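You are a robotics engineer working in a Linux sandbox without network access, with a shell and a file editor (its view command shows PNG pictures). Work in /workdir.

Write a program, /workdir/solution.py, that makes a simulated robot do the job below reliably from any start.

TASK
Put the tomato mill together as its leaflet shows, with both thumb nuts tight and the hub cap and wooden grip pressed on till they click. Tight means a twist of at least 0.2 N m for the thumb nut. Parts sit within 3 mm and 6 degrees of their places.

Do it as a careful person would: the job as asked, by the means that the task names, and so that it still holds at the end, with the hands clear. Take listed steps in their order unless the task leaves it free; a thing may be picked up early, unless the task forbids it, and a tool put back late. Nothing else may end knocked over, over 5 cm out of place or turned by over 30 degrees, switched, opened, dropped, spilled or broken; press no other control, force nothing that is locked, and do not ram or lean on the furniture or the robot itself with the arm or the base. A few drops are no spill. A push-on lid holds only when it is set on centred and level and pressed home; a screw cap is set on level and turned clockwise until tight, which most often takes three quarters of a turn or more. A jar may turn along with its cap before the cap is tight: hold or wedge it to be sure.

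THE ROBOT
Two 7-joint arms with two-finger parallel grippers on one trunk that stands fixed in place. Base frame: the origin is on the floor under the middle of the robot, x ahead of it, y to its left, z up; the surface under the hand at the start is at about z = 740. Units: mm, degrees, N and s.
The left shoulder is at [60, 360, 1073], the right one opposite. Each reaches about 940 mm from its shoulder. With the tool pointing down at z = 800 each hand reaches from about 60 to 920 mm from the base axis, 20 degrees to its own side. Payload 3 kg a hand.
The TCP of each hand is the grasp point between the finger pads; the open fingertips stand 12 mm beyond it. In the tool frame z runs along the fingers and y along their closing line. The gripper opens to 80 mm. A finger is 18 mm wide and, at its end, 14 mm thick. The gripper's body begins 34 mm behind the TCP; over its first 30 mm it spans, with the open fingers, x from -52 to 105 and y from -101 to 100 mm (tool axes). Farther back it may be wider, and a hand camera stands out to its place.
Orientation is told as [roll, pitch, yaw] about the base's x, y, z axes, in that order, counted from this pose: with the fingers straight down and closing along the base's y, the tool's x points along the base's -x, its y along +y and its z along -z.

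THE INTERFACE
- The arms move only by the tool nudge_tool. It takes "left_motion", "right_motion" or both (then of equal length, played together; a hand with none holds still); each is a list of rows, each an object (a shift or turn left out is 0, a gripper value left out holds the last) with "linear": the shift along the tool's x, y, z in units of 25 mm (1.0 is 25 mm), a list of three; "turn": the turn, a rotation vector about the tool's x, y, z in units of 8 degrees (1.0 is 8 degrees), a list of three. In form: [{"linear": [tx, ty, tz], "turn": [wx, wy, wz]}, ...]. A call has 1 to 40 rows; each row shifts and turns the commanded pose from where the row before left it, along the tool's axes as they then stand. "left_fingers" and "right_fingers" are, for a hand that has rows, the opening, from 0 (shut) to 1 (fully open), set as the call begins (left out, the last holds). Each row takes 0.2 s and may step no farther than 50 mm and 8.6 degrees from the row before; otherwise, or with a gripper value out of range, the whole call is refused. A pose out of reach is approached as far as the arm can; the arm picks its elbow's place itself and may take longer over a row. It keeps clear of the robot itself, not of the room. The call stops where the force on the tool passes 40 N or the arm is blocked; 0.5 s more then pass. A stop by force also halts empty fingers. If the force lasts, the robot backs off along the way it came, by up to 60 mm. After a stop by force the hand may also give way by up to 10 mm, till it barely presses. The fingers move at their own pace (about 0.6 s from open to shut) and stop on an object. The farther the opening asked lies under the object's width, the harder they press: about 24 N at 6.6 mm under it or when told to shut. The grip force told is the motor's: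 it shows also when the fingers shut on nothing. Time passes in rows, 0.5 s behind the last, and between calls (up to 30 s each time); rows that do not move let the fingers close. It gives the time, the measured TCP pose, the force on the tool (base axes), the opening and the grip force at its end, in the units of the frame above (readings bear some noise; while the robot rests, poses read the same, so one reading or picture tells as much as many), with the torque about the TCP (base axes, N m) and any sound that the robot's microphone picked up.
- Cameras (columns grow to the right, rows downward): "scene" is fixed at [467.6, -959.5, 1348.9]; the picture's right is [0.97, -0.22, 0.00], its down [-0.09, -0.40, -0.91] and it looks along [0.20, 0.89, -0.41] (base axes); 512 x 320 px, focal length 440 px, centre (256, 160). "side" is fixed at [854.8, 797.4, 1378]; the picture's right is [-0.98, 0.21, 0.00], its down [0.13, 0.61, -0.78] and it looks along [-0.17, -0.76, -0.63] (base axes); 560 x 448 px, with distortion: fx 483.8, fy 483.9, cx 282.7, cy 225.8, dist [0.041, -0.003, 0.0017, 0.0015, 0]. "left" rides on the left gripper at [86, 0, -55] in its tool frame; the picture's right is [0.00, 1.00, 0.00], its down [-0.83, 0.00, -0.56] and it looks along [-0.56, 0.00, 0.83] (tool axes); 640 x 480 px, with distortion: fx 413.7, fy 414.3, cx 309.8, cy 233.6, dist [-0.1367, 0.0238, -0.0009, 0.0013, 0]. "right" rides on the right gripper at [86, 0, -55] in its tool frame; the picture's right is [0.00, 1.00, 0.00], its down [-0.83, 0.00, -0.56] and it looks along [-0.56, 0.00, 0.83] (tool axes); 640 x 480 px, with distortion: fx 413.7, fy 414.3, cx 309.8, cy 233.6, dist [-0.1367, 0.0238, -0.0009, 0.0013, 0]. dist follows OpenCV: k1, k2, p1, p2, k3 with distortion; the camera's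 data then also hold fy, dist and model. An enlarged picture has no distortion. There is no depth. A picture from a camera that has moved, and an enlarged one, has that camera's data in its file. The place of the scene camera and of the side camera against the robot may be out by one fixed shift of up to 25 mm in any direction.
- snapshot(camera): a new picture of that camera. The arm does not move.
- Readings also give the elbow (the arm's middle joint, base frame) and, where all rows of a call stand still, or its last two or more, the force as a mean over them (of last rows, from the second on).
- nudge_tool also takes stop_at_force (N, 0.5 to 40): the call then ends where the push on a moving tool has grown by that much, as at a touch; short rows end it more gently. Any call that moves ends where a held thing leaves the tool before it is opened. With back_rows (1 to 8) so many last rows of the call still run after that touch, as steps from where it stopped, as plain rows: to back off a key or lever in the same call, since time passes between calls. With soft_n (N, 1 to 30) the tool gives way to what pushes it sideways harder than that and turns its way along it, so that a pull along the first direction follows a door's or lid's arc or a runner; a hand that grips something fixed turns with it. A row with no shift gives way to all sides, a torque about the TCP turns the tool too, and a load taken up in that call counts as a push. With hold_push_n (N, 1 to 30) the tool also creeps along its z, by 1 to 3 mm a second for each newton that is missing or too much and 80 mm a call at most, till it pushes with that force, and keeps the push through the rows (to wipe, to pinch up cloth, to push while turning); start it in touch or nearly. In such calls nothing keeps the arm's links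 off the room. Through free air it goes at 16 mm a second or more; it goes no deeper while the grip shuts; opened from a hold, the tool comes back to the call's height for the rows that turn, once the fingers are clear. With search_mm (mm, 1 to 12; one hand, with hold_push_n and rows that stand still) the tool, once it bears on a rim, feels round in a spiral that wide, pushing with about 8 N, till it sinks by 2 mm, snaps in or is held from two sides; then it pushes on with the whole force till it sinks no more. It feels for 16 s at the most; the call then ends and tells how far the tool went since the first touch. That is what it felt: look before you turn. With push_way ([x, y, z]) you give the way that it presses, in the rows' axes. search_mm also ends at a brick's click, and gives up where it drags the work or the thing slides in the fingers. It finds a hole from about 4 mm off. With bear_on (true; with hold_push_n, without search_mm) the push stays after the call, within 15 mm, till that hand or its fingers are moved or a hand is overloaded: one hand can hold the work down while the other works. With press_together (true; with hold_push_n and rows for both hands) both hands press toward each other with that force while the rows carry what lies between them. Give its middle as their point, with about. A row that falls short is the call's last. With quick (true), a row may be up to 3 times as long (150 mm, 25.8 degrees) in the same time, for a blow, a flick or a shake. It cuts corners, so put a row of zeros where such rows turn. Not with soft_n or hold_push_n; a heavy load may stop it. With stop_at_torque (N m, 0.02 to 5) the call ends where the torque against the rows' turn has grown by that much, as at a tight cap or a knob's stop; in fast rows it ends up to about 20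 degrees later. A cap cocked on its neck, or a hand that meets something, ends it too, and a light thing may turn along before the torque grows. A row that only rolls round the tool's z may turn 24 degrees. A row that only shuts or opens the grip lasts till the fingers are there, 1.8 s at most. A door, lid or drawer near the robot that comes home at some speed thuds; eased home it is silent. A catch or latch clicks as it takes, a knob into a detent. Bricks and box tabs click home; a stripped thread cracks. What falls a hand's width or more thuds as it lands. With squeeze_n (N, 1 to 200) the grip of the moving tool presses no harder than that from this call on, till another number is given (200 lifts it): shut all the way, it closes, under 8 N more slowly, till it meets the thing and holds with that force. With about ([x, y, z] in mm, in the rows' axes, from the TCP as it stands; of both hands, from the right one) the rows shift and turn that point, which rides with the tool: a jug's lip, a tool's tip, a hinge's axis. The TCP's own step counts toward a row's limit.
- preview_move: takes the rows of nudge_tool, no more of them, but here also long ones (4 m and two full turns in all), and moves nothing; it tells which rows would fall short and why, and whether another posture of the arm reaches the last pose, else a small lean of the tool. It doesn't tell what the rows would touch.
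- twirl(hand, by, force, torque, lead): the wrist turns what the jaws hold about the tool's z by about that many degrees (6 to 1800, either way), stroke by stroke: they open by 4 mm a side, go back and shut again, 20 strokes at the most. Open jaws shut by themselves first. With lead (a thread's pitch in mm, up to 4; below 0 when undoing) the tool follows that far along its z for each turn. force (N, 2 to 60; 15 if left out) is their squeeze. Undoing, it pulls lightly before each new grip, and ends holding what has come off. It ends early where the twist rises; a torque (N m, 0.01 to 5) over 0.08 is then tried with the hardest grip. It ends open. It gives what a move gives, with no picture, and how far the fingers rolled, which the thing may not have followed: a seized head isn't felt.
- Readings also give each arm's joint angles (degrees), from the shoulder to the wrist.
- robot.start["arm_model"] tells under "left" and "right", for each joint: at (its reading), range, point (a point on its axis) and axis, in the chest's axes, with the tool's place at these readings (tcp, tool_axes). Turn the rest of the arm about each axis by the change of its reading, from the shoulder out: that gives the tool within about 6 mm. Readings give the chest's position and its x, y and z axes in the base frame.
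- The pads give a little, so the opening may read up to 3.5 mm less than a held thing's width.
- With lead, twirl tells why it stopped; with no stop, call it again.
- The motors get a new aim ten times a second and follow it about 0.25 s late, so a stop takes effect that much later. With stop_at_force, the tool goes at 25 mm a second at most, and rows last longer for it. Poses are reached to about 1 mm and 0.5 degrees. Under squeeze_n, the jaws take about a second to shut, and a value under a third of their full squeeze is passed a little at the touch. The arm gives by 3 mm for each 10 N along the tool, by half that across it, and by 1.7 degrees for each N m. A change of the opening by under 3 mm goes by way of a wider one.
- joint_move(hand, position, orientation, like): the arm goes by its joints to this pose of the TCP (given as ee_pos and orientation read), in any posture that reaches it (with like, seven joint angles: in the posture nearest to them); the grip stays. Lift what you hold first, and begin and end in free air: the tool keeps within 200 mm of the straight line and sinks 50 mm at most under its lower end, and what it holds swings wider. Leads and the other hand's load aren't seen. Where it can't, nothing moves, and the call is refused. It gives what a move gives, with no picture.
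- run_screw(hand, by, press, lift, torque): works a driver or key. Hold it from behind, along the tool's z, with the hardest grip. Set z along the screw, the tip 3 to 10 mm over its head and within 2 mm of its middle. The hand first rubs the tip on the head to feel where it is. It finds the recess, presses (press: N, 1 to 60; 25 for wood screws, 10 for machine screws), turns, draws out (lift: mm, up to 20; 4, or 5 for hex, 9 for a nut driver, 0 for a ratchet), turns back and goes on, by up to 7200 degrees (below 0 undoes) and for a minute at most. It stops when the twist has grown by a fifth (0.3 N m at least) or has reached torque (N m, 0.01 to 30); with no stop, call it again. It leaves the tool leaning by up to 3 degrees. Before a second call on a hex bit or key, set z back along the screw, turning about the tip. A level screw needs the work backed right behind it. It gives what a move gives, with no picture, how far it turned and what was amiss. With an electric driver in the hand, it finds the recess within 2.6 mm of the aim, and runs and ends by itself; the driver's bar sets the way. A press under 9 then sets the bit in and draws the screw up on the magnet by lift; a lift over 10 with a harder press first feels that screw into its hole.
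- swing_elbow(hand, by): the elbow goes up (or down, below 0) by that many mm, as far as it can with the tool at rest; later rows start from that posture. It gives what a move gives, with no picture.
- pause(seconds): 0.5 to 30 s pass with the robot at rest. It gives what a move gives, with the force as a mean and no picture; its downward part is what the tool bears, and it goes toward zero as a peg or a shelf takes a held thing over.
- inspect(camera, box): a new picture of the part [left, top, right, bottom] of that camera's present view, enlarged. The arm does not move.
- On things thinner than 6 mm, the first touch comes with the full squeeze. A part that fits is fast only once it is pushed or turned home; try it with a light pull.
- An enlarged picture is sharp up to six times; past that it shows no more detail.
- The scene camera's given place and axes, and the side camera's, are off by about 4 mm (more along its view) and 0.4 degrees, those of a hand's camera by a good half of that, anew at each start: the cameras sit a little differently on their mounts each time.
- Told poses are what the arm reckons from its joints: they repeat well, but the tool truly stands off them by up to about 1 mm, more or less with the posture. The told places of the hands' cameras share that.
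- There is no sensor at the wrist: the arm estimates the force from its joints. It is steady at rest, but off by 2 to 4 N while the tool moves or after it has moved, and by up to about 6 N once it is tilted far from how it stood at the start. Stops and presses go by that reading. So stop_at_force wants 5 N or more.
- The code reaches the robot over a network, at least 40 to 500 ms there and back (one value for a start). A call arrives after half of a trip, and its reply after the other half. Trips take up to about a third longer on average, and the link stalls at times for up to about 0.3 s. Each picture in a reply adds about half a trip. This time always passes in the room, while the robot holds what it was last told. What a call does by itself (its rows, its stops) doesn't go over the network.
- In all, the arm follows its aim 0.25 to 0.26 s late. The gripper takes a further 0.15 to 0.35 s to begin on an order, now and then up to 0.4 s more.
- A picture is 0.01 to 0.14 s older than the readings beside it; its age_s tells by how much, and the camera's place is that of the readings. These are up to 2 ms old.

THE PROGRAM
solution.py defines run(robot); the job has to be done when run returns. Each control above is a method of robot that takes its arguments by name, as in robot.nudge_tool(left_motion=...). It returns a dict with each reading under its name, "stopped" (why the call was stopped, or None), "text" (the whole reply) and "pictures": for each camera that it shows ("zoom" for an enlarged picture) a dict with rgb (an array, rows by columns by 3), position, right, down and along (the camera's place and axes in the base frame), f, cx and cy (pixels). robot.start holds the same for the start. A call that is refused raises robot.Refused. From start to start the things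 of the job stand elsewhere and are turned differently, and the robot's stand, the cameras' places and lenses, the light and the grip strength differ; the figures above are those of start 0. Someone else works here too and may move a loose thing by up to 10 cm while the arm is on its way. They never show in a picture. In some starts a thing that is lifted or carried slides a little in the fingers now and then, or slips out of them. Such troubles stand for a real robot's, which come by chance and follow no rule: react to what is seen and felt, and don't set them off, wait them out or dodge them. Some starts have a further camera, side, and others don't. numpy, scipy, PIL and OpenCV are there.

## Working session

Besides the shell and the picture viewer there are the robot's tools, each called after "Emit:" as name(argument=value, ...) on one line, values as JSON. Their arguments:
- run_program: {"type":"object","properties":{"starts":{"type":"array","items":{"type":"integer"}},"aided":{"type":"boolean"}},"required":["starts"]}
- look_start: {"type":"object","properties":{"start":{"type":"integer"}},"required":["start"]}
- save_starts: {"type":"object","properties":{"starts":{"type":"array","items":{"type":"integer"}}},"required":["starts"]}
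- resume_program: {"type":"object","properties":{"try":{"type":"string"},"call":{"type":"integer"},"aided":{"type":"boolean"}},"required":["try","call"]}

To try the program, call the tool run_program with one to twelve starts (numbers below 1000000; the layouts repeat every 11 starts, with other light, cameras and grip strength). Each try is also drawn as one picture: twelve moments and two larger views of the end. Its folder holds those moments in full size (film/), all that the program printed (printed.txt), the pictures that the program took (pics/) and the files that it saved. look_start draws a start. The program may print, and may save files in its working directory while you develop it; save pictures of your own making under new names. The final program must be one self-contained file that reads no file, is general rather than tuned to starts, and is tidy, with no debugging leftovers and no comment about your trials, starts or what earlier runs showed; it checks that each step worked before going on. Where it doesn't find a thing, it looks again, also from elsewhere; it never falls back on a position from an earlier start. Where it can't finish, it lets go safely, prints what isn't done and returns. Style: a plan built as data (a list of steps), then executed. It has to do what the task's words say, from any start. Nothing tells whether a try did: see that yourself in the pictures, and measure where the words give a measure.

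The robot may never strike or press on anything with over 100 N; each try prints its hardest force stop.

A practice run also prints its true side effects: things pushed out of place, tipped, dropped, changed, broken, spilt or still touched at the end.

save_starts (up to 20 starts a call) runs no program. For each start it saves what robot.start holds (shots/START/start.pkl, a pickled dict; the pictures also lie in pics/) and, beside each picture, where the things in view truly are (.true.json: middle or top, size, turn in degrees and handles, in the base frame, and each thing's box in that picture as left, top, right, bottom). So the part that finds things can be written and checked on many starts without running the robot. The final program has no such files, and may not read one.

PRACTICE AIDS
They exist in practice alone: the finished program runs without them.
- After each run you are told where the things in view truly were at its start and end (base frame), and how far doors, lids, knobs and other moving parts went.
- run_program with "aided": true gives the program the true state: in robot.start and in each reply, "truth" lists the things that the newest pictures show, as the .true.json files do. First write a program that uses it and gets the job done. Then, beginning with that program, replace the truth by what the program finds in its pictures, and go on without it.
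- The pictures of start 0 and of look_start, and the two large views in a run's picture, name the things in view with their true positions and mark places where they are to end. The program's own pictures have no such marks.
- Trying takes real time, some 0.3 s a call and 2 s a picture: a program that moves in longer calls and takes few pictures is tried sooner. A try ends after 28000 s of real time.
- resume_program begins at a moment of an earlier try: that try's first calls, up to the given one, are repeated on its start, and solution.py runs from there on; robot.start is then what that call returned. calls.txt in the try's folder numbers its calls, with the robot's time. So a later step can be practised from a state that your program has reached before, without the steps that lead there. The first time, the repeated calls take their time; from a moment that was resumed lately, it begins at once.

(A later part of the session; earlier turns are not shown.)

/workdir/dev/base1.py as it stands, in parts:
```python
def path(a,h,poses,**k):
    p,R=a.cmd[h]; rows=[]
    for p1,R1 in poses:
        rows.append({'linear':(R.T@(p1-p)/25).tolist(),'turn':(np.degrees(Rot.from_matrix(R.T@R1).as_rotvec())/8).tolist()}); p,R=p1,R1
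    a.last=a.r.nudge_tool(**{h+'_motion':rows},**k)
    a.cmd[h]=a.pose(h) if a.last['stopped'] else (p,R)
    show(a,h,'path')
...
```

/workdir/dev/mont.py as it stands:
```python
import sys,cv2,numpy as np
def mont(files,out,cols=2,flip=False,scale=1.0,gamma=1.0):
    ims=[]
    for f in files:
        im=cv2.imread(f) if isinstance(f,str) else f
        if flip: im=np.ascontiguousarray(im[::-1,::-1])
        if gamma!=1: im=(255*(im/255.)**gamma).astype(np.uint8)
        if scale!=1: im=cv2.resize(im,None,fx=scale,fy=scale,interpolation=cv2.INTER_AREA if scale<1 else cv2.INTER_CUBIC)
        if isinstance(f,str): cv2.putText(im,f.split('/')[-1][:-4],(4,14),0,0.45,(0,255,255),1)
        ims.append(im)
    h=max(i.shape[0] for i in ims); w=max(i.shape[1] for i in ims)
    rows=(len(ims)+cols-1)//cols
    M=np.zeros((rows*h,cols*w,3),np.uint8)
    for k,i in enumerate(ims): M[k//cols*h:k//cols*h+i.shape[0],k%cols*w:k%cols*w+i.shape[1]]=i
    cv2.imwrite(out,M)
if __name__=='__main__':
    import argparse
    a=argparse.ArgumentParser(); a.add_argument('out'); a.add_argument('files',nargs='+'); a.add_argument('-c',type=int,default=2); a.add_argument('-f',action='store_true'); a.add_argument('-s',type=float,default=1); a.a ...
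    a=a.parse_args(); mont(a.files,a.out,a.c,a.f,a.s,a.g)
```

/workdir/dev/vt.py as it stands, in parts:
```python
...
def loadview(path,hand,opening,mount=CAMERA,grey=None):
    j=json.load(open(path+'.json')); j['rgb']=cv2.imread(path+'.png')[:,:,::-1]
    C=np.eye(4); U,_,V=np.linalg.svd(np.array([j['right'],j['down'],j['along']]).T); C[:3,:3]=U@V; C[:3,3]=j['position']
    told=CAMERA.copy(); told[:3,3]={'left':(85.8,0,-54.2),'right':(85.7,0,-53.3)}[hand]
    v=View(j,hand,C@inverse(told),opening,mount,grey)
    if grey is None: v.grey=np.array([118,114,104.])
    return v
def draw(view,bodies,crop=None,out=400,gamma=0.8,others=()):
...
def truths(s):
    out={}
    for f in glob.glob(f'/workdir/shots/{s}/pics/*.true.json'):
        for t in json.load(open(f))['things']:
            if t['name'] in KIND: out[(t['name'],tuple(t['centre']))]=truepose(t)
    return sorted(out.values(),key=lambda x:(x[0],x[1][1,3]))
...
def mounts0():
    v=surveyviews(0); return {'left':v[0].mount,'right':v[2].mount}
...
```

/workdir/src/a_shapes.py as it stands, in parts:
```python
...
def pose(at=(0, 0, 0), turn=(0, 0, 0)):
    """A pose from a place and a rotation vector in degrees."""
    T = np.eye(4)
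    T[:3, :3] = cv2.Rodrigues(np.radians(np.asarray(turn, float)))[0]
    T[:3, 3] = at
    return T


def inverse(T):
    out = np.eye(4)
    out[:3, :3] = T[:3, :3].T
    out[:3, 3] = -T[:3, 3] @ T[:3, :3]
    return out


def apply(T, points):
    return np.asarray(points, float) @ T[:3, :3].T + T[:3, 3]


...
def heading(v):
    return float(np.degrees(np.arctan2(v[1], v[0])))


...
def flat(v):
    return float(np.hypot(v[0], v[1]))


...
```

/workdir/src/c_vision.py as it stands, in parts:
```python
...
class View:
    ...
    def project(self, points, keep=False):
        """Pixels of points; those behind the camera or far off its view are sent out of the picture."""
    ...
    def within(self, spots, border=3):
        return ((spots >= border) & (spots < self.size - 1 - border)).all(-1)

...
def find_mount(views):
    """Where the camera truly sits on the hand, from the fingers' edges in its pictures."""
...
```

View /workdir/v/a.png

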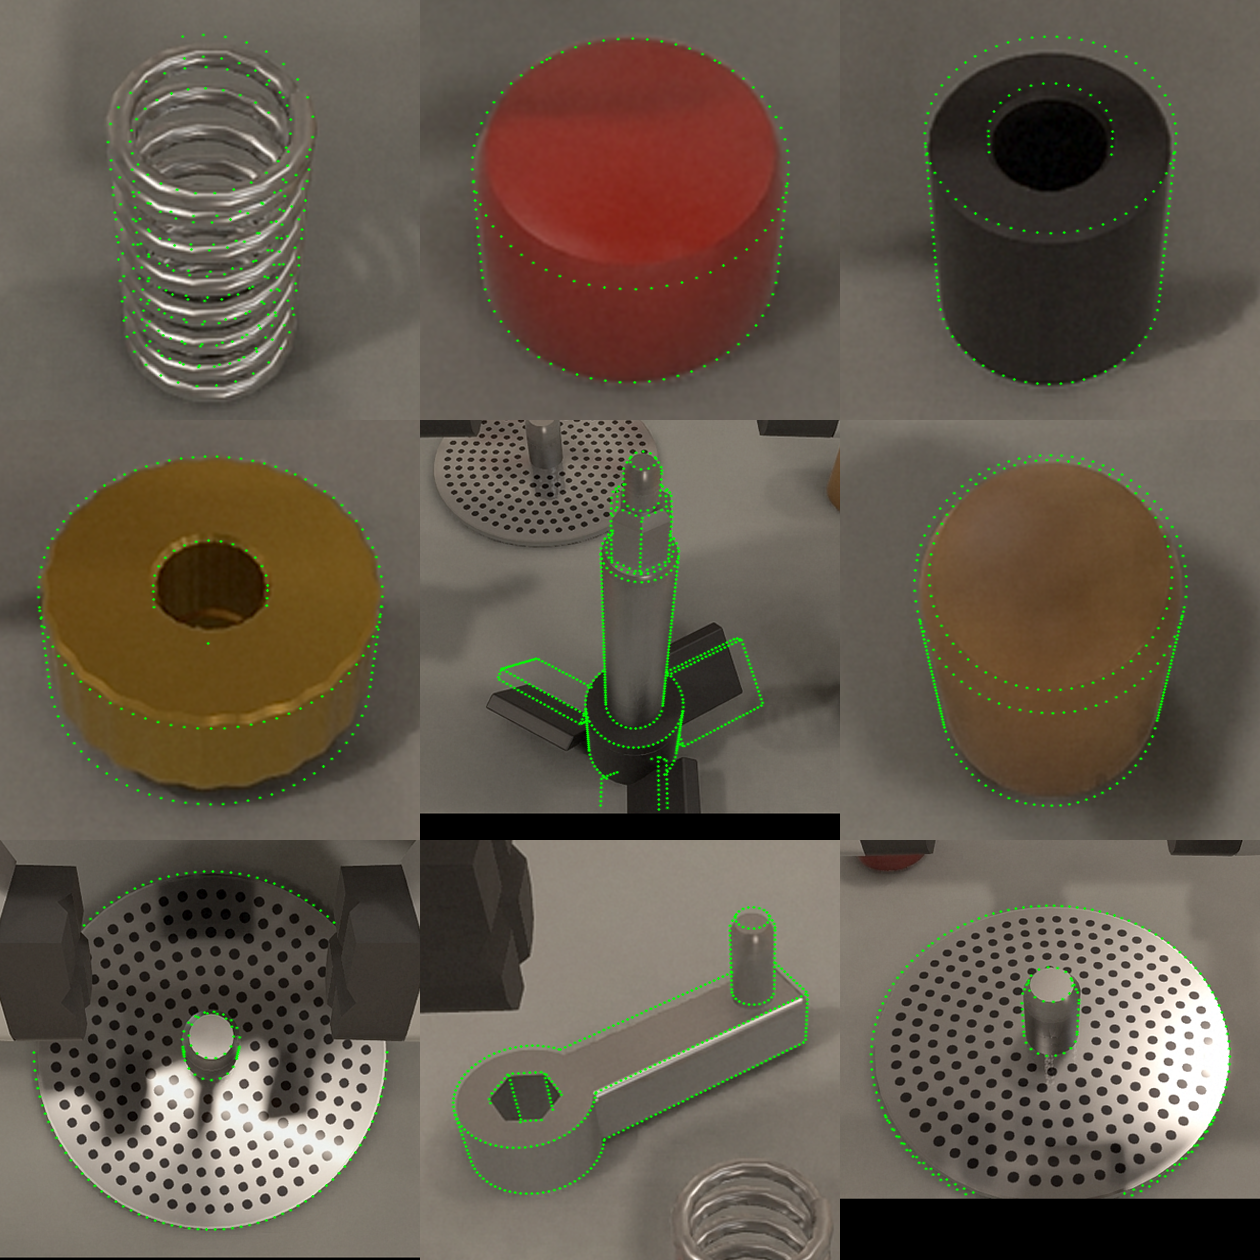

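```bash
cd /workdir; sed -i 's/keep = (front_a != front_b) | (self.crease \& front_a)/keep = (front_a != front_b) | self.crease/' src/a_shapes.py; cat > dev/v2.py <<'EOF'
exec(open('/workdir/dev/vt.py').read())
M=mounts0(); TT=truths(0)
def tp(k,i=0): return [T for kk,T in TT if kk==k][i]
V=[]
for run in ('004','007','008','012'):
    for f in sorted(glob.glob(f'runs/{run}_start0/pics/*.json')):
        n=os.path.basename(f)[:-5]; 
        if run=='012' and not 140<int(n[:3])<186: continue
        if run=='007' and int(n[:3])>4: continue
        if n.endswith(('left','right')): h=n[4:]
        elif not n.endswith('zoom'): continue
        if n.startswith('000') and run!='008': continue
        V.append((run+'/'+n,loadview(f[:-5],h,79.9,M[h])))
for k,i in (('sieve',0),('bridge',0),('cup',0),('bowl',0),('crank',0)):
    T=tp(k,i); S=SHAPES[k]; print(k); use=[]
    for n,v in V:
        if v.within(v.project(apply(T,S.cloud))).mean()>0.7:
            r=fit(S,T,[v],(3,3,3,.05,.05,2 if k in('bridge','bowl','crank') else .01),spans=(4,1.5,1))
            if r.edges>0.5: d=r.pose[:3,3]-T[:3,3]; w=T[:3,3]-v.eye; print('   %-16s %s range %3.0f az %4.0f down %2.0f'%(n,v.hand[0],np.linalg.norm(w),heading(w),np.degrees(np.arctan2(-w[2],flat(w)))),np.round(d,1),'%.2f'%r.edges)
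EOF
python3 dev/v2.py
```

```text
sieve
   004/005_zoom     r range 390 az   16 down 55 [ 0.4 -0.1 -1.8] 0.59
   004/019_zoom     r range 432 az    9 down 11 [ 0.5 -0.1 -1. ] 0.50
   004/021_zoom     r range 432 az    9 down 11 [-1.6 -0.4 -0.6] 0.52
   004/023_zoom     r range 433 az    9 down 11 [-1.4 -0.4 -0.7] 0.52
   004/031_left     l range 494 az  -40 down 57 [  6.   -2.1 -11.2] 0.52
   004/047_zoom     l range 532 az  -32 down 13 [ 0.2  0.3 -1.5] 0.55
   008/000_left     l range 582 az  -31 down 39 [ 3.  -2.3 -5.7] 0.63
   008/000_right    r range 556 az   20 down 39 [ 7.3  2.6 -8.3] 0.61
   008/003_right    r range 484 az   -3 down 49 [-0.4 -0.5  0.2] 0.53
   008/005_left     l range 510 az  -28 down 46 [  5.2  -5.5 -10.4] 0.54
   012/145_zoom     r range 266 az   15 down 42 [-0.1  0.1 -1.1] 0.61
   012/165_right    r range 197 az  117 down 56 [-0.3 -0.  -0.7] 0.76
   012/183_right    r range 167 az -161 down 79 [-0.2  0.2 -1.6] 0.77
   012/184_zoom     r range 167 az -161 down 79 [-0.1  0.4 -1.1] 0.79
bridge
   004/031_left     l range 415 az   32 down 86 [-0.5  0.2 -3.4] 0.89
   004/033_zoom     l range 415 az   32 down 86 [-0.4  0.1 -3.3] 0.78
   004/037_left     l range 387 az  -94 down 69 [-1.1 -0.7 -3.6] 0.87
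   004/043_left     l range 298 az  -18 down 23 [ 1.9 -0.  -2.2] 0.80
   004/054_right    r range 535 az   73 down 28 [ 0.1  1.1 -1.5] 0.73
   004/056_right    r range 535 az   73 down 28 [ 0.5  1.  -1.7] 0.72
   007/003_left     l range 142 az  -98 down 54 [-0.5 -0.5 -3.1] 0.88
   008/000_left     l range 423 az  -11 down 59 [ 0.4  0.1 -3.4] 0.87
   008/002_left     l range 417 az  -47 down 61 [-0.2 -0.4 -2.8] 0.84
   008/003_right    r range 428 az   51 down 59 [ 1.   0.1 -2.6] 0.84
   008/005_left     l range 391 az   10 down 69 [-0.2 -0.4 -2.8] 0.88
cup
   004/031_left     l range 459 az   81 down 65 [ 0.   1.4 -3.2] 0.75
   004/037_left     l range 363 az   96 down 84 [-0.3  0.7 -1.9] 0.83
   004/039_zoom     l range 364 az   96 down 84 [-0.2  0.7 -1.7] 0.93
   004/043_left     l range 304 az   19 down 23 [ 3.6  1.5 -0.6] 0.74
   004/045_zoom     l range 303 az   19 down 23 [ 1.3  1.1 -1.1] 0.65
   004/054_right    r range 693 az   77 down 21 [1.2 3.2 0.5] 0.79
   004/056_right    r range 693 az   77 down 21 [1.6 3.  0.5] 0.80
   008/000_left     l range 445 az   32 down 55 [ 1.2  1.4 -3.3] 0.74
   008/002_left     l range 393 az   13 down 68 [ 0.4  0.7 -2.3] 0.76
   008/005_left     l range 441 az   55 down 56 [ 0.8  1.3 -3.4] 0.75
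bowl
   004/031_left     l range 494 az   46 down 57 [-0.   0.6 -2.9] 0.62
   004/037_left     l range 393 az   15 down 67 [-0.4  0.5 -2.7] 0.68
   004/038_zoom     l range 394 az   15 down 67 [-0.4  0.4 -2.2] 0.71
   004/043_left     l range 446 az   12 down 15 [-3.   0.7 -1.2] 0.67
   004/044_zoom     l range 445 az   12 down 15 [ 1.4  0.8 -1.9] 0.57
   004/045_zoom     l range 445 az   12 down 15 [ 1.5  0.6 -1.8] 0.61
   004/054_right    r range 741 az   65 down 20 [ 0.6  1.7 -1.4] 0.61
   004/056_right    r range 741 az   65 down 20 [ 1.4  2.  -1.5] 0.60
   008/000_left     l range 538 az   20 down 42 [ 0.9  0.8 -3.3] 0.59
   008/002_left     l range 472 az    6 down 51 [ 0.2  0.3 -2.9] 0.65
   008/003_right    r range 588 az   50 down 38 [ 1.3  0.6 -2.2] 0.56
   008/005_left     l range 512 az   34 down 46 [ 0.4  0.2 -3.2] 0.58
crank
   004/002_right    r range 324 az   98 down 83 [ 0.5  1.5 -4. ] 0.76
   004/008_zoom     r range 323 az   98 down 83 [ 0.3  1.5 -3.7] 0.75
   004/010_right    r range 284 az  116 down 83 [-0.3  1.4 -2.6] 0.76
   004/011_zoom     r range 285 az  116 down 83 [ 0.1  1.3 -2.8] 0.76
   004/018_right    r range 222 az   11 down 23 [ 1.7  1.4 -1.8] 0.66
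   004/026_zoom     r range 222 az   11 down 23 [ 0.5  1.3 -1.5] 0.80
   004/031_left     l range 459 az  -94 down 64 [-0.7  0.6 -3. ] 0.60
   008/000_left     l range 476 az  -56 down 50 [ 0.3  0.1 -3.6] 0.69
   008/000_right    r range 416 az   33 down 57 [ 0.4  1.  -1.2] 0.55
   008/003_right    r range 381 az  -23 down 74 [ 1.2  0.8 -4.2] 0.66
   008/005_left     l range 423 az  -63 down 60 [-0.3 -0.4 -3.8] 0.62
   008/006_right    r range 401 az   53 down 66 [ 0.8  1.5 -2.8] 0.58
```

```bash
cd /workdir; head -8 runs/007_start0/printed.txt | cut -c1-130; cut -c1-50 runs/007_start0/pics/003_left.json runs/007_start0/pics/008_left.json; cat > dev/v2.py <<'EOF'
exec(open('/workdir/dev/vt.py').read())
M=mounts0(); ims=[]
A='runs/012_start0/pics/'; B='runs/014_start0/pics/'; C='runs/016_start0/pics/'
for k,p,h,w,dz,yaw in (('bridge','runs/007_start0/pics/008_left','left',27.9,14,0),('bridge',B+'409_zoom','left',27.9,13.6,0),('sieve',A+'211_zoom','left',11,21.4,0),('nut',B+'441_zoom','left',26.3,15.2,0),('crank',C+'097_zoom','right',24.5,16.5,0),('sleeve',B+'352_zoom','left',18.2,23.3,0)):
    v=loadview(p,h,w,M[h]); T=v.tool@pose((0,0,dz))@pose(turn=(0,180,0))
    r=fit(SHAPES[k],T,[v],(3,3,3,.3,.3,1),spans=(4,1.5,1)); G=inverse(v.tool)@r.pose
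    print(k,dz,np.round(G[:3,3],1),'%.2f'%r.edges); ims.append(draw(v,[(SHAPES[k],r.pose)],out=420))
mont(ims,'v/a.png',3)
for p,h,w in (('runs/007_start0/pics/008_left','left',27.9),('runs/007_start0/pics/003_left','left',48),('runs/007_start0/pics/000_left','left',79.9)):
    m,f=find_mount([loadview(p,h,w)]); print(np.round(m[:3,3],1),f)
EOF
python3 dev/v2.py
```

```text
left -> [700. 154. 960.] | at [700.5, 153.9, 959.7] [-0.2, 0.2, -98.3] None F [-2.2, 2.1, -0.4] w 48.1 t 3.2
left -> [700. 154. 800.] | at [699.6, 154.0, 800.1] [-0.1, 0.1, -98.0] None F [-3.5, 0.2, 0.7] w 48.1 t 4.6
left -> [700. 154. 754.] | at [700.0, 154.1, 753.8] [-0.1, 0.2, -98.1] None F [-1.5, 1.4, 0.2] w 48.1 t 6.4
grip 27.9 [-2.3, 0.7, 0.7] [699.9, 154.3, 753.6]
left -> [700. 154. 800.] | at [699.2, 154.1, 798.9] [-0.2, 0.1, -98.0] None F [0.1, 0.2, -2.6] w 27.9 t 9.8
left -> [575 330 800] | at [574.6, 330.0, 799.8] [0.0, -0.2, -90.3] None F [-0.7, -0.2, -2.4] w 27.9 t 12.3
left -> [575 330 760] | at [575.2, 330.1, 760.6] [-0.1, -0.2, -89.8] None F [-3.3, -1.1, 0.1] w 27.9 t 13.6
left -> [575 330 750] | at [575.7, 330.4, 756.7] [0.4, -0.2, -89.8] stopped in row 6 (left hand): the force on the tool changed by
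{"position": [711.7, 239.2, 853.7], "right": [0.99
{"position": [711.3, 239.4, 853.8], "right": [0.99
bridge 14 [-0.5  0.1 15.7] 0.88
bridge 13.6 [-2.6  0.  16. ] 0.92
sieve 21.4 [ 0.3  0.  23.2] 0.73
nut 15.2 [-3.9  0.1 19.3] 0.79
crank 16.5 [-1.4  0.1 18.5] 0.74
sleeve 23.3 [-3.5  0.1 27.4] 0.82
[ 84.4  -0.2 -54.9] 0.8842713307337318
[ 84.4  -0.1 -54.9] 0.873578925460285
[ 84.3  -0.1 -54.9] 0.8670541101185697
```

View /workdir/v/a.png

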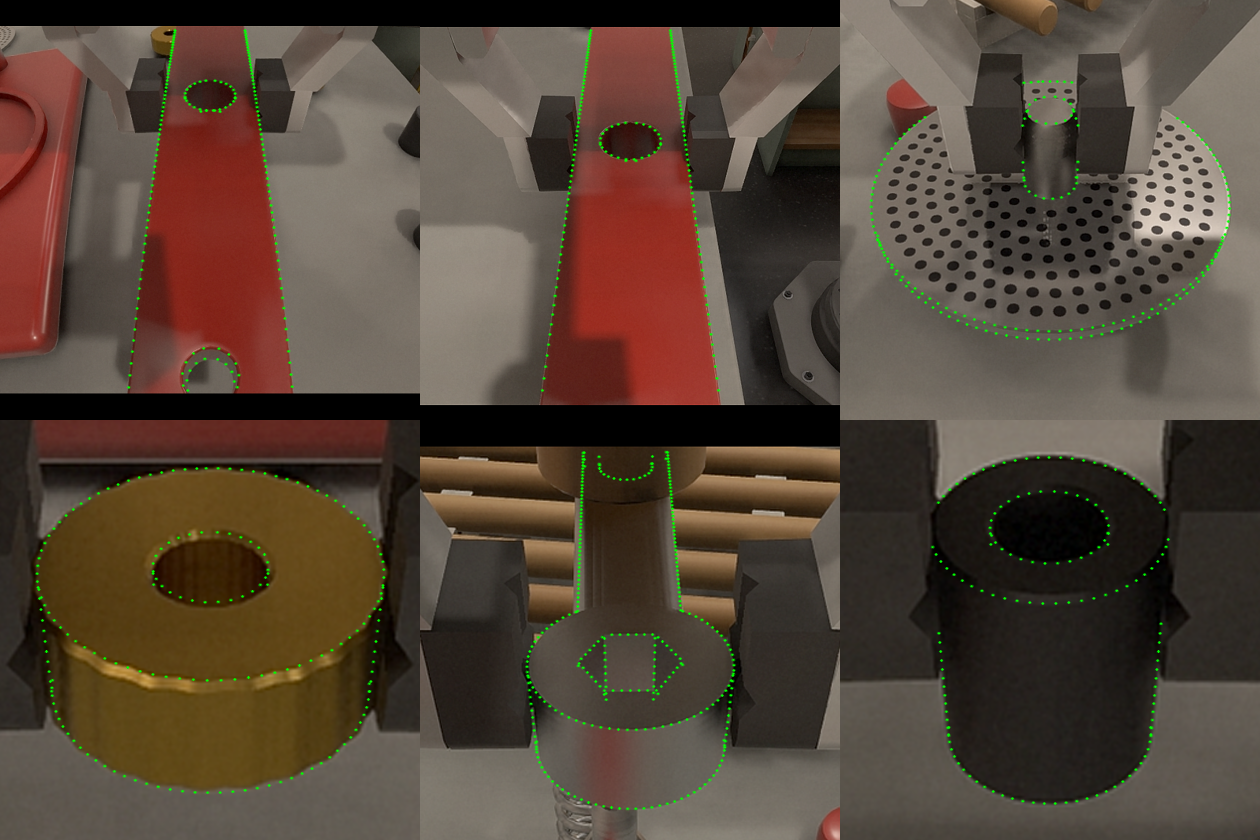

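```bash
cd /workdir; ls; ls src dev runs; wc src/*; cat src/a_shapes.py src/b_models.py
```

```text
dev
pics
runs
shots
solution.py
src
start0
v
dev:
base0.py
base1.py
fing.py
mont.py
t1.py
tools.py
v1.py
v2.py
vt.py

runs:
002_start0
003_start0
004_start0
005_start0
006_start0
007_start0
008_start0
008_start1
008_start10
008_start13
008_start2
008_start3
008_start4
008_start5
008_start6
008_start7
008_start8
008_start9
009_start0
010_start0
011_start0
012_start0
013_start0
014_start0
015_start0
016_start0

src:
a_shapes.py
b_models.py
c_vision.py
  232  1273  9764 src/a_shapes.py
   52   438  3332 src/b_models.py
  226  1632 12014 src/c_vision.py
  510  3343 25110 total
"""Put the tomato mill together.

The left hand builds the mill with its fingers pointing down. The right hand fetches what lies
beyond the left one's reach and watches each fit from the side. Parts are found by matching solid
models of them to the hand cameras' pictures. Units are mm, degrees and N; poses are 4 x 4 matrices.
"""
import itertools
from collections import namedtuple

import cv2
import numpy as np
from scipy import ndimage
from scipy.spatial import cKDTree
from scipy.spatial.transform import Rotation

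# ---------------------------------------------------------------- poses

X, Y, Z = np.eye(3)


def pose(at=(0, 0, 0), turn=(0, 0, 0)):
    """A pose from a place and a rotation vector in degrees."""
    T = np.eye(4)
    T[:3, :3] = cv2.Rodrigues(np.radians(np.asarray(turn, float)))[0]
    T[:3, 3] = at
    return T


def inverse(T):
    out = np.eye(4)
    out[:3, :3] = T[:3, :3].T
    out[:3, 3] = -T[:3, 3] @ T[:3, :3]
    return out


def apply(T, points):
    return np.asarray(points, float) @ T[:3, :3].T + T[:3, 3]


def nudged(T, shift=(0, 0, 0), turn=(0, 0, 0)):
    """T shifted along the base axes and turned about its own origin."""
    out = pose(turn=turn) @ T
    out[:3, 3] = T[:3, 3] + shift
    return out


def turn_of(R):
    return np.degrees(Rotation.from_matrix(R[:3, :3]).as_rotvec())


def heading(v):
    return float(np.degrees(np.arctan2(v[1], v[0])))


def towards(angle):
    return np.array([np.cos(np.radians(angle)), np.sin(np.radians(angle)), 0.0])


def wrap(angle, period=360):
    return (angle + period / 2) % period - period / 2


def tilt_of(T):
    return float(np.degrees(np.arccos(np.clip(T[2, 2], -1, 1))))


def unit(v):
    return v / (np.linalg.norm(v, axis=-1, keepdims=True) + 1e-12)


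def flat(v):
    return float(np.hypot(v[0], v[1]))


def dots(a, b):
    return np.einsum("...i,...i->...", a, b)


# ---------------------------------------------------------------- solid models


class Solid:
    """A regular section with the given radius at each height, drawn out along x and y by stretch."""

    def __init__(self, profile, sides=64, at=None, stretch=(0, 0), hollow=False, tone="steel"):
        self.r, self.z = np.array(profile, float).T
        self.sides, self.stretch, self.hollow, self.tone = sides, np.array(stretch, float), hollow, tone
        self.at = np.eye(4) if at is None else at
        self.back = inverse(self.at)

    def depth(self, points):
        p = apply(self.back, points)
        x, y = (np.maximum(np.abs(p[..., k]) - self.stretch[k], 0) for k in (0, 1))
        if self.sides == 4:
            out = np.maximum(x, y)
        elif self.sides == 6:
            out = np.maximum(x, 0.5 * x + 0.866 * y)
        else:
            out = np.hypot(x, y)
        z = p[..., 2]
        return np.minimum(np.interp(z, self.z, self.r) - out, np.minimum(z - self.z[0], self.z[-1] - z))

    def mesh(self):
        """Rings of corners from the bottom's middle to the top's, and the normals of the faces between."""
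        step = 2 * np.pi / self.sides
        angles = (np.arange(self.sides) + 0.5) * step
        ring = np.stack([np.cos(angles), np.sin(angles)], 1) / (np.cos(step / 2) if self.sides <= 6 else 1)
        r, z = np.r_[0, self.r, 0], np.r_[self.z[0], self.z, self.z[-1]]
        xy = r[:, None, None] * ring + np.sign(ring) * self.stretch * (r > 0)[:, None, None]
        corners = np.dstack([xy, np.repeat(z[:, None], self.sides, 1)])
        slope = unit(np.stack([np.diff(z), -np.diff(r)], 1))
        normals = np.dstack([np.outer(slope[:, 0], np.cos(angles + step / 2)),
                             np.outer(slope[:, 0], np.sin(angles + step / 2)),
                             np.repeat(slope[:, 1:], self.sides, 1)])
        return apply(self.at, corners), normals @ self.at[:3, :3].T * (-1 if self.hollow else 1)

    def edges(self, step):
        """Points on the mesh's edges, with their directions and the normals on either side."""
        corners, normals = self.mesh()
        rows = []
        for k in range(1, len(corners) - 1):
            ring = np.vstack([corners[k], corners[k][:1]])
            run = np.r_[0, np.cumsum(np.linalg.norm(np.diff(ring, axis=0), axis=1))]
            s = np.arange(step / 2, run[-1], step)
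            i = np.searchsorted(run, s) - 1
            way = unit(ring[i + 1] - ring[i])
            rows.append(np.stack([ring[i] + way * (s - run[i])[:, None], way, normals[k - 1, i], normals[k, i]], 1))
            rise = corners[k + 1] - corners[k]
            count = int(round(np.linalg.norm(rise[0]) / step)) if k < len(corners) - 2 else 0
            for share in (np.arange(count) + 0.5) / max(count, 1):
                rows.append(np.stack([corners[k] + share * rise, unit(rise), np.roll(normals[k], 1, 0), normals[k]], 1))
        return np.concatenate(rows)

    def skin(self, step):
        """Points strewn over the faces, with their normals."""
        corners, normals = self.mesh()
        a, b, c, d = corners[:-1], np.roll(corners, -1, 1)[:-1], corners[1:], np.roll(corners, -1, 1)[1:]
        area = np.linalg.norm(np.cross(d - a, c - b), axis=-1).ravel() / 2
        chance = np.random.default_rng(0)
        count = int(area.sum() / step ** 2) + 4
        i = np.searchsorted(np.cumsum(area), (np.arange(count) + 0.5) / count * area.sum())
        a, b, c, d = (v.reshape(-1, 3)[i] for v in (a, b, c, d))
        s, t = chance.random((2, count, 1))
        return np.stack([(a + s * (b - a)) * (1 - t) + (c + s * (d - c)) * t, normals.reshape(-1, 3)[i]], 1)


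def box(low, high, at=None, tone="steel"):
    low, high = np.array(low, float), np.array(high, float)
    half = (high - low) / 2
    r = min(half[:2])
    place = (np.eye(4) if at is None else at) @ pose((low + high) / 2)
    return Solid([(r, -half[2]), (r, half[2])], 4, place, half[:2] - r, tone=tone)


def bore(r, z0, z1, x=0.0, sides=64, tone="steel"):
    return Solid([(r, z0), (r, z1)], sides, pose((x, 0, 0)), hollow=True, tone=tone)


class Shape:
    """A body made of solids, less the hollow ones."""

    def __init__(self, solids, step=1.5):
        self.solids, self.step = solids, step
        rows = np.concatenate([s.edges(step) for s in solids])
        p, _, a, b = rows.transpose(1, 0, 2)
        crease = dots(a, b) < 0.8
        inside = sum(self.depth(p + 0.3 * (i * a + j * b)) > 0 for i in (1, -1) for j in (1, -1))
        smooth = (self.depth(p + 0.3 * a) < 0) & (self.depth(p - 0.3 * a) > 0)
        keep = np.where(crease, inside % 2 == 1, smooth)
        self.lines, self.crease = rows[keep], crease[keep]
        skins = [s.skin(2 * step) for s in solids]
        tones = np.concatenate([[s.tone] * len(k) for s, k in zip(solids, skins)])
        p, n = np.concatenate(skins).transpose(1, 0, 2)
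        keep = (self.depth(p + 0.3 * n) < 0) & (self.depth(p - 0.3 * n) > 0)
        self.skin, self.normals, self.tones = p[keep], n[keep], tones[keep]
        points = np.vstack([self.skin, self.lines[self.crease, 0]])
        self.low, self.high = points.min(0), points.max(0)
        self.middle = (self.low + self.high) / 2
        self.radius = float(np.linalg.norm(points - self.middle, axis=1).max())
        order = np.argsort(-np.linalg.norm(points - self.middle, axis=1))
        self.cloud = points[order][np.unique(np.round(points[order] / 5), axis=0, return_index=True)[1]]

    def depth(self, points):
        """About how far each point lies inside (below 0: outside)."""
        depth = np.max([s.depth(points) for s in self.solids if not s.hollow], 0)
        for s in self.solids:
            if s.hollow:
                depth = np.minimum(depth, -s.depth(points))
        return depth

    def outline(self, eye):
        """The edges that face the eye, as points and directions."""
        p, way, a, b = self.lines.transpose(1, 0, 2)
        front_a, front_b = dots(eye - p, a) > 0, dots(eye - p, b) > 0
        keep = (front_a != front_b) | self.crease
        return p[keep], way[keep]

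    def hides(self, points, eye):
        """Which of the points this body hides from the eye."""
        way = unit(eye - points) + 1e-9
        a, b = (self.low - points) / way, (self.high - points) / way
        near = np.maximum(np.minimum(a, b).max(1), 1.2)
        far = np.minimum(np.maximum(a, b).min(1), np.linalg.norm(eye - points, axis=1))
        hidden = np.zeros(len(points), bool)
        counts = np.maximum(np.ceil((far - near) / 1.8), 0).astype(int)
        ray = np.repeat(np.arange(len(points)), counts)
        along = near[ray] + 1.8 * (np.arange(len(ray)) - np.repeat(np.cumsum(counts) - counts, counts))
        if len(ray):
            hidden[ray[self.depth(points[ray] + along[:, None] * way[ray]) > 0.25]] = True
        return hidden


class Coil(Shape):
    """A spring: it fills a tube, but its outline is that of its wire."""

    def __init__(self, radius, wire, height, turns):
        super().__init__([Solid([(radius + wire, 0), (radius + wire, height)]), bore(radius - wire, 0, height)])
        share = np.linspace(0, 1, int(turns * 28))
        angle = 2 * np.pi * turns * share
        self.wire = wire
        self.path = np.stack([radius * np.cos(angle), radius * np.sin(angle), wire + (height - 2 * wire) * share], 1)
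        self.way = unit(np.gradient(self.path, axis=0))

    def outline(self, eye):
        front = (dots(unit(self.path[:, :2]), unit(eye - self.path)[:, :2]) > -0.1) | (self.path[:, 2] > self.high[2] - 7)
        front |= self.path[:, 2] < 7 * (eye[2] < 0)
        p, way = self.path[front], self.way[front]
        side = self.wire * unit(np.cross(way, eye - p))
        return np.vstack([p + side, p - side]), np.vstack([way, way])

    def hides(self, points, eye):
        return np.zeros(len(points), bool)


POST = 78.0        # the posts' distance from the mill's axis
CRANK = 48.0       # the crank pin's distance from the axis


def post(x):
    return Solid([(8, 18), (8, 123), (4, 123), (4, 173), (3.2, 173.5), (2.9, 176)], at=pose((x, 0, 0)))


def paddle(angle):
    return box((11, -10, -1.5), (37, 10, 1.5), pose(turn=(0, 0, angle)) @ pose((0, 0, 9), (45, 0, 0)), "black")


SHAPES = {
    "stand": Shape([Solid([(8, 4), (8, 16), (6, 18)], stretch=(87, 49.5), tone="red"),
                    Solid([(47.3, 18), (47.3, 22)], tone="red"), bore(43, 18, 22, tone="red"),
                    post(POST), post(-POST)], 3),
    "post": Shape([post(0)], 1),
    "cup": Shape([Solid([(41, 0), (41, 52)], tone="white"), bore(38, 3, 52, tone="white")], 3),
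    "bowl": Shape([Solid([(44, 0), (44, 7), (63, 50)]), box((-91, -12, 45), (91, 12, 50)),
                   Solid([(34, 0), (34, 3), (41, 3), (41, 7), (60, 50)], hollow=True),
                   bore(5, 45, 50, POST), bore(5, 45, 50, -POST)], 2.5),
    "sieve": Shape([Solid([(40, 0), (40, 3), (6, 3), (6, 16), (4.5, 21)])], 2),
    "spindle": Shape([Solid([(12, 0), (12, 24)], tone="black"), Solid([(7, 24), (7, 80.5), (6, 81.5)]),
                      Solid([(5, 81.5), (5, 92), (4, 94)], 6), Solid([(3, 94), (3, 100), (2, 102)]),
                      paddle(30), paddle(150), paddle(270), bore(6.5, 0, 19, tone="black")], 1.2),
    "sleeve": Shape([Solid([(9.7, 0), (9.7, 22)], tone="black"), bore(4.8, 0, 22, tone="black")], 1),
    "spring": Coil(9.1, 1.1, 41, 8),
    "bridge": Shape([box((-91, -14, 0), (91, 14, 12), tone="red"), bore(7.8, 0, 12, tone="red"),
                     bore(4.9, 0, 12, POST, tone="red"), bore(4.9, 0, 12, -POST, tone="red")], 2),
    "nut": Shape([Solid([(8, 0), (8, 3), (13.5, 3), (13.5, 14)], tone="brass"), bore(4.5, 0, 14, tone="brass")], 1),
    "crank": Shape([Solid([(12.3, 0), (12.3, 12)]), box((8, -6.5, 0), (56, 6.5, 12)), bore(5.4, 0, 12, sides=6),
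                    Solid([(4, 12), (4, 26), (3, 28)], at=pose((CRANK, 0, 0)))], 1),
    "cap": Shape([Solid([(10.5, 0), (10.5, 11), (9.3, 12.6), (6, 13.6), (2, 14)], tone="red"), bore(3.3, 0, 9, tone="red")], 1),
    "grip": Shape([Solid([(12.5, 0), (12.5, 34), (11, 36)], tone="wood"), bore(4.3, 0, 18, tone="wood")], 1),
}

# Edges of the finger on the tool's +y side, measured from its pad's face.
FINGER_EDGES = np.array([
    [(8.4, 13.4, 11.35), (8.3, 1.5, 11.45)], [(8.68, 14.44, 9.0), (9.02, 14.23, -3.8)],
    [(8.35, 9.36, 10.5), (8.7, 9.35, 2.0)], [(8.6, 7.98, -4.76), (-7.4, 8.0, -4.77)],
    [(-8.4, 0.7, -4.2), (-8.06, 7.4, -4.57)], [(-8.8, 8.5, -5.6), (-10.3, 16.3, -19.5)],
    [(9.0, 16.1, -5.4), (10.0, 22.0, -15.0)]])
FINGER = Shape([box((-9.5, 0, -5), (9.5, 15, 12.6)),
                box((-11, 0, -26), (11, 8.5, 1), pose((0, 7.3, -4.5), (30, 0, 0))),
                box((-11.5, 15.5, -40), (11.5, 28, -20))], 3)
# What the hand takes up besides its fingers: body, plug, camera with its bracket, wrist and cable.
PALM = Shape([box((-24, -101, -60), (24, 101, -34)), box((-32, -102, -112), (32, 102, -42)),
              box((-53, -30, -85), (-24, 30, -39)), box((70, -16, -85), (108, 16, -44)),
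              box((24, -16, -105), (90, 16, -62)), Solid([(52, -330), (52, -105)]),
              box((-25, 0, -165), (25, 92, -112), pose(turn=(0, 0, -45)))], 6)
```

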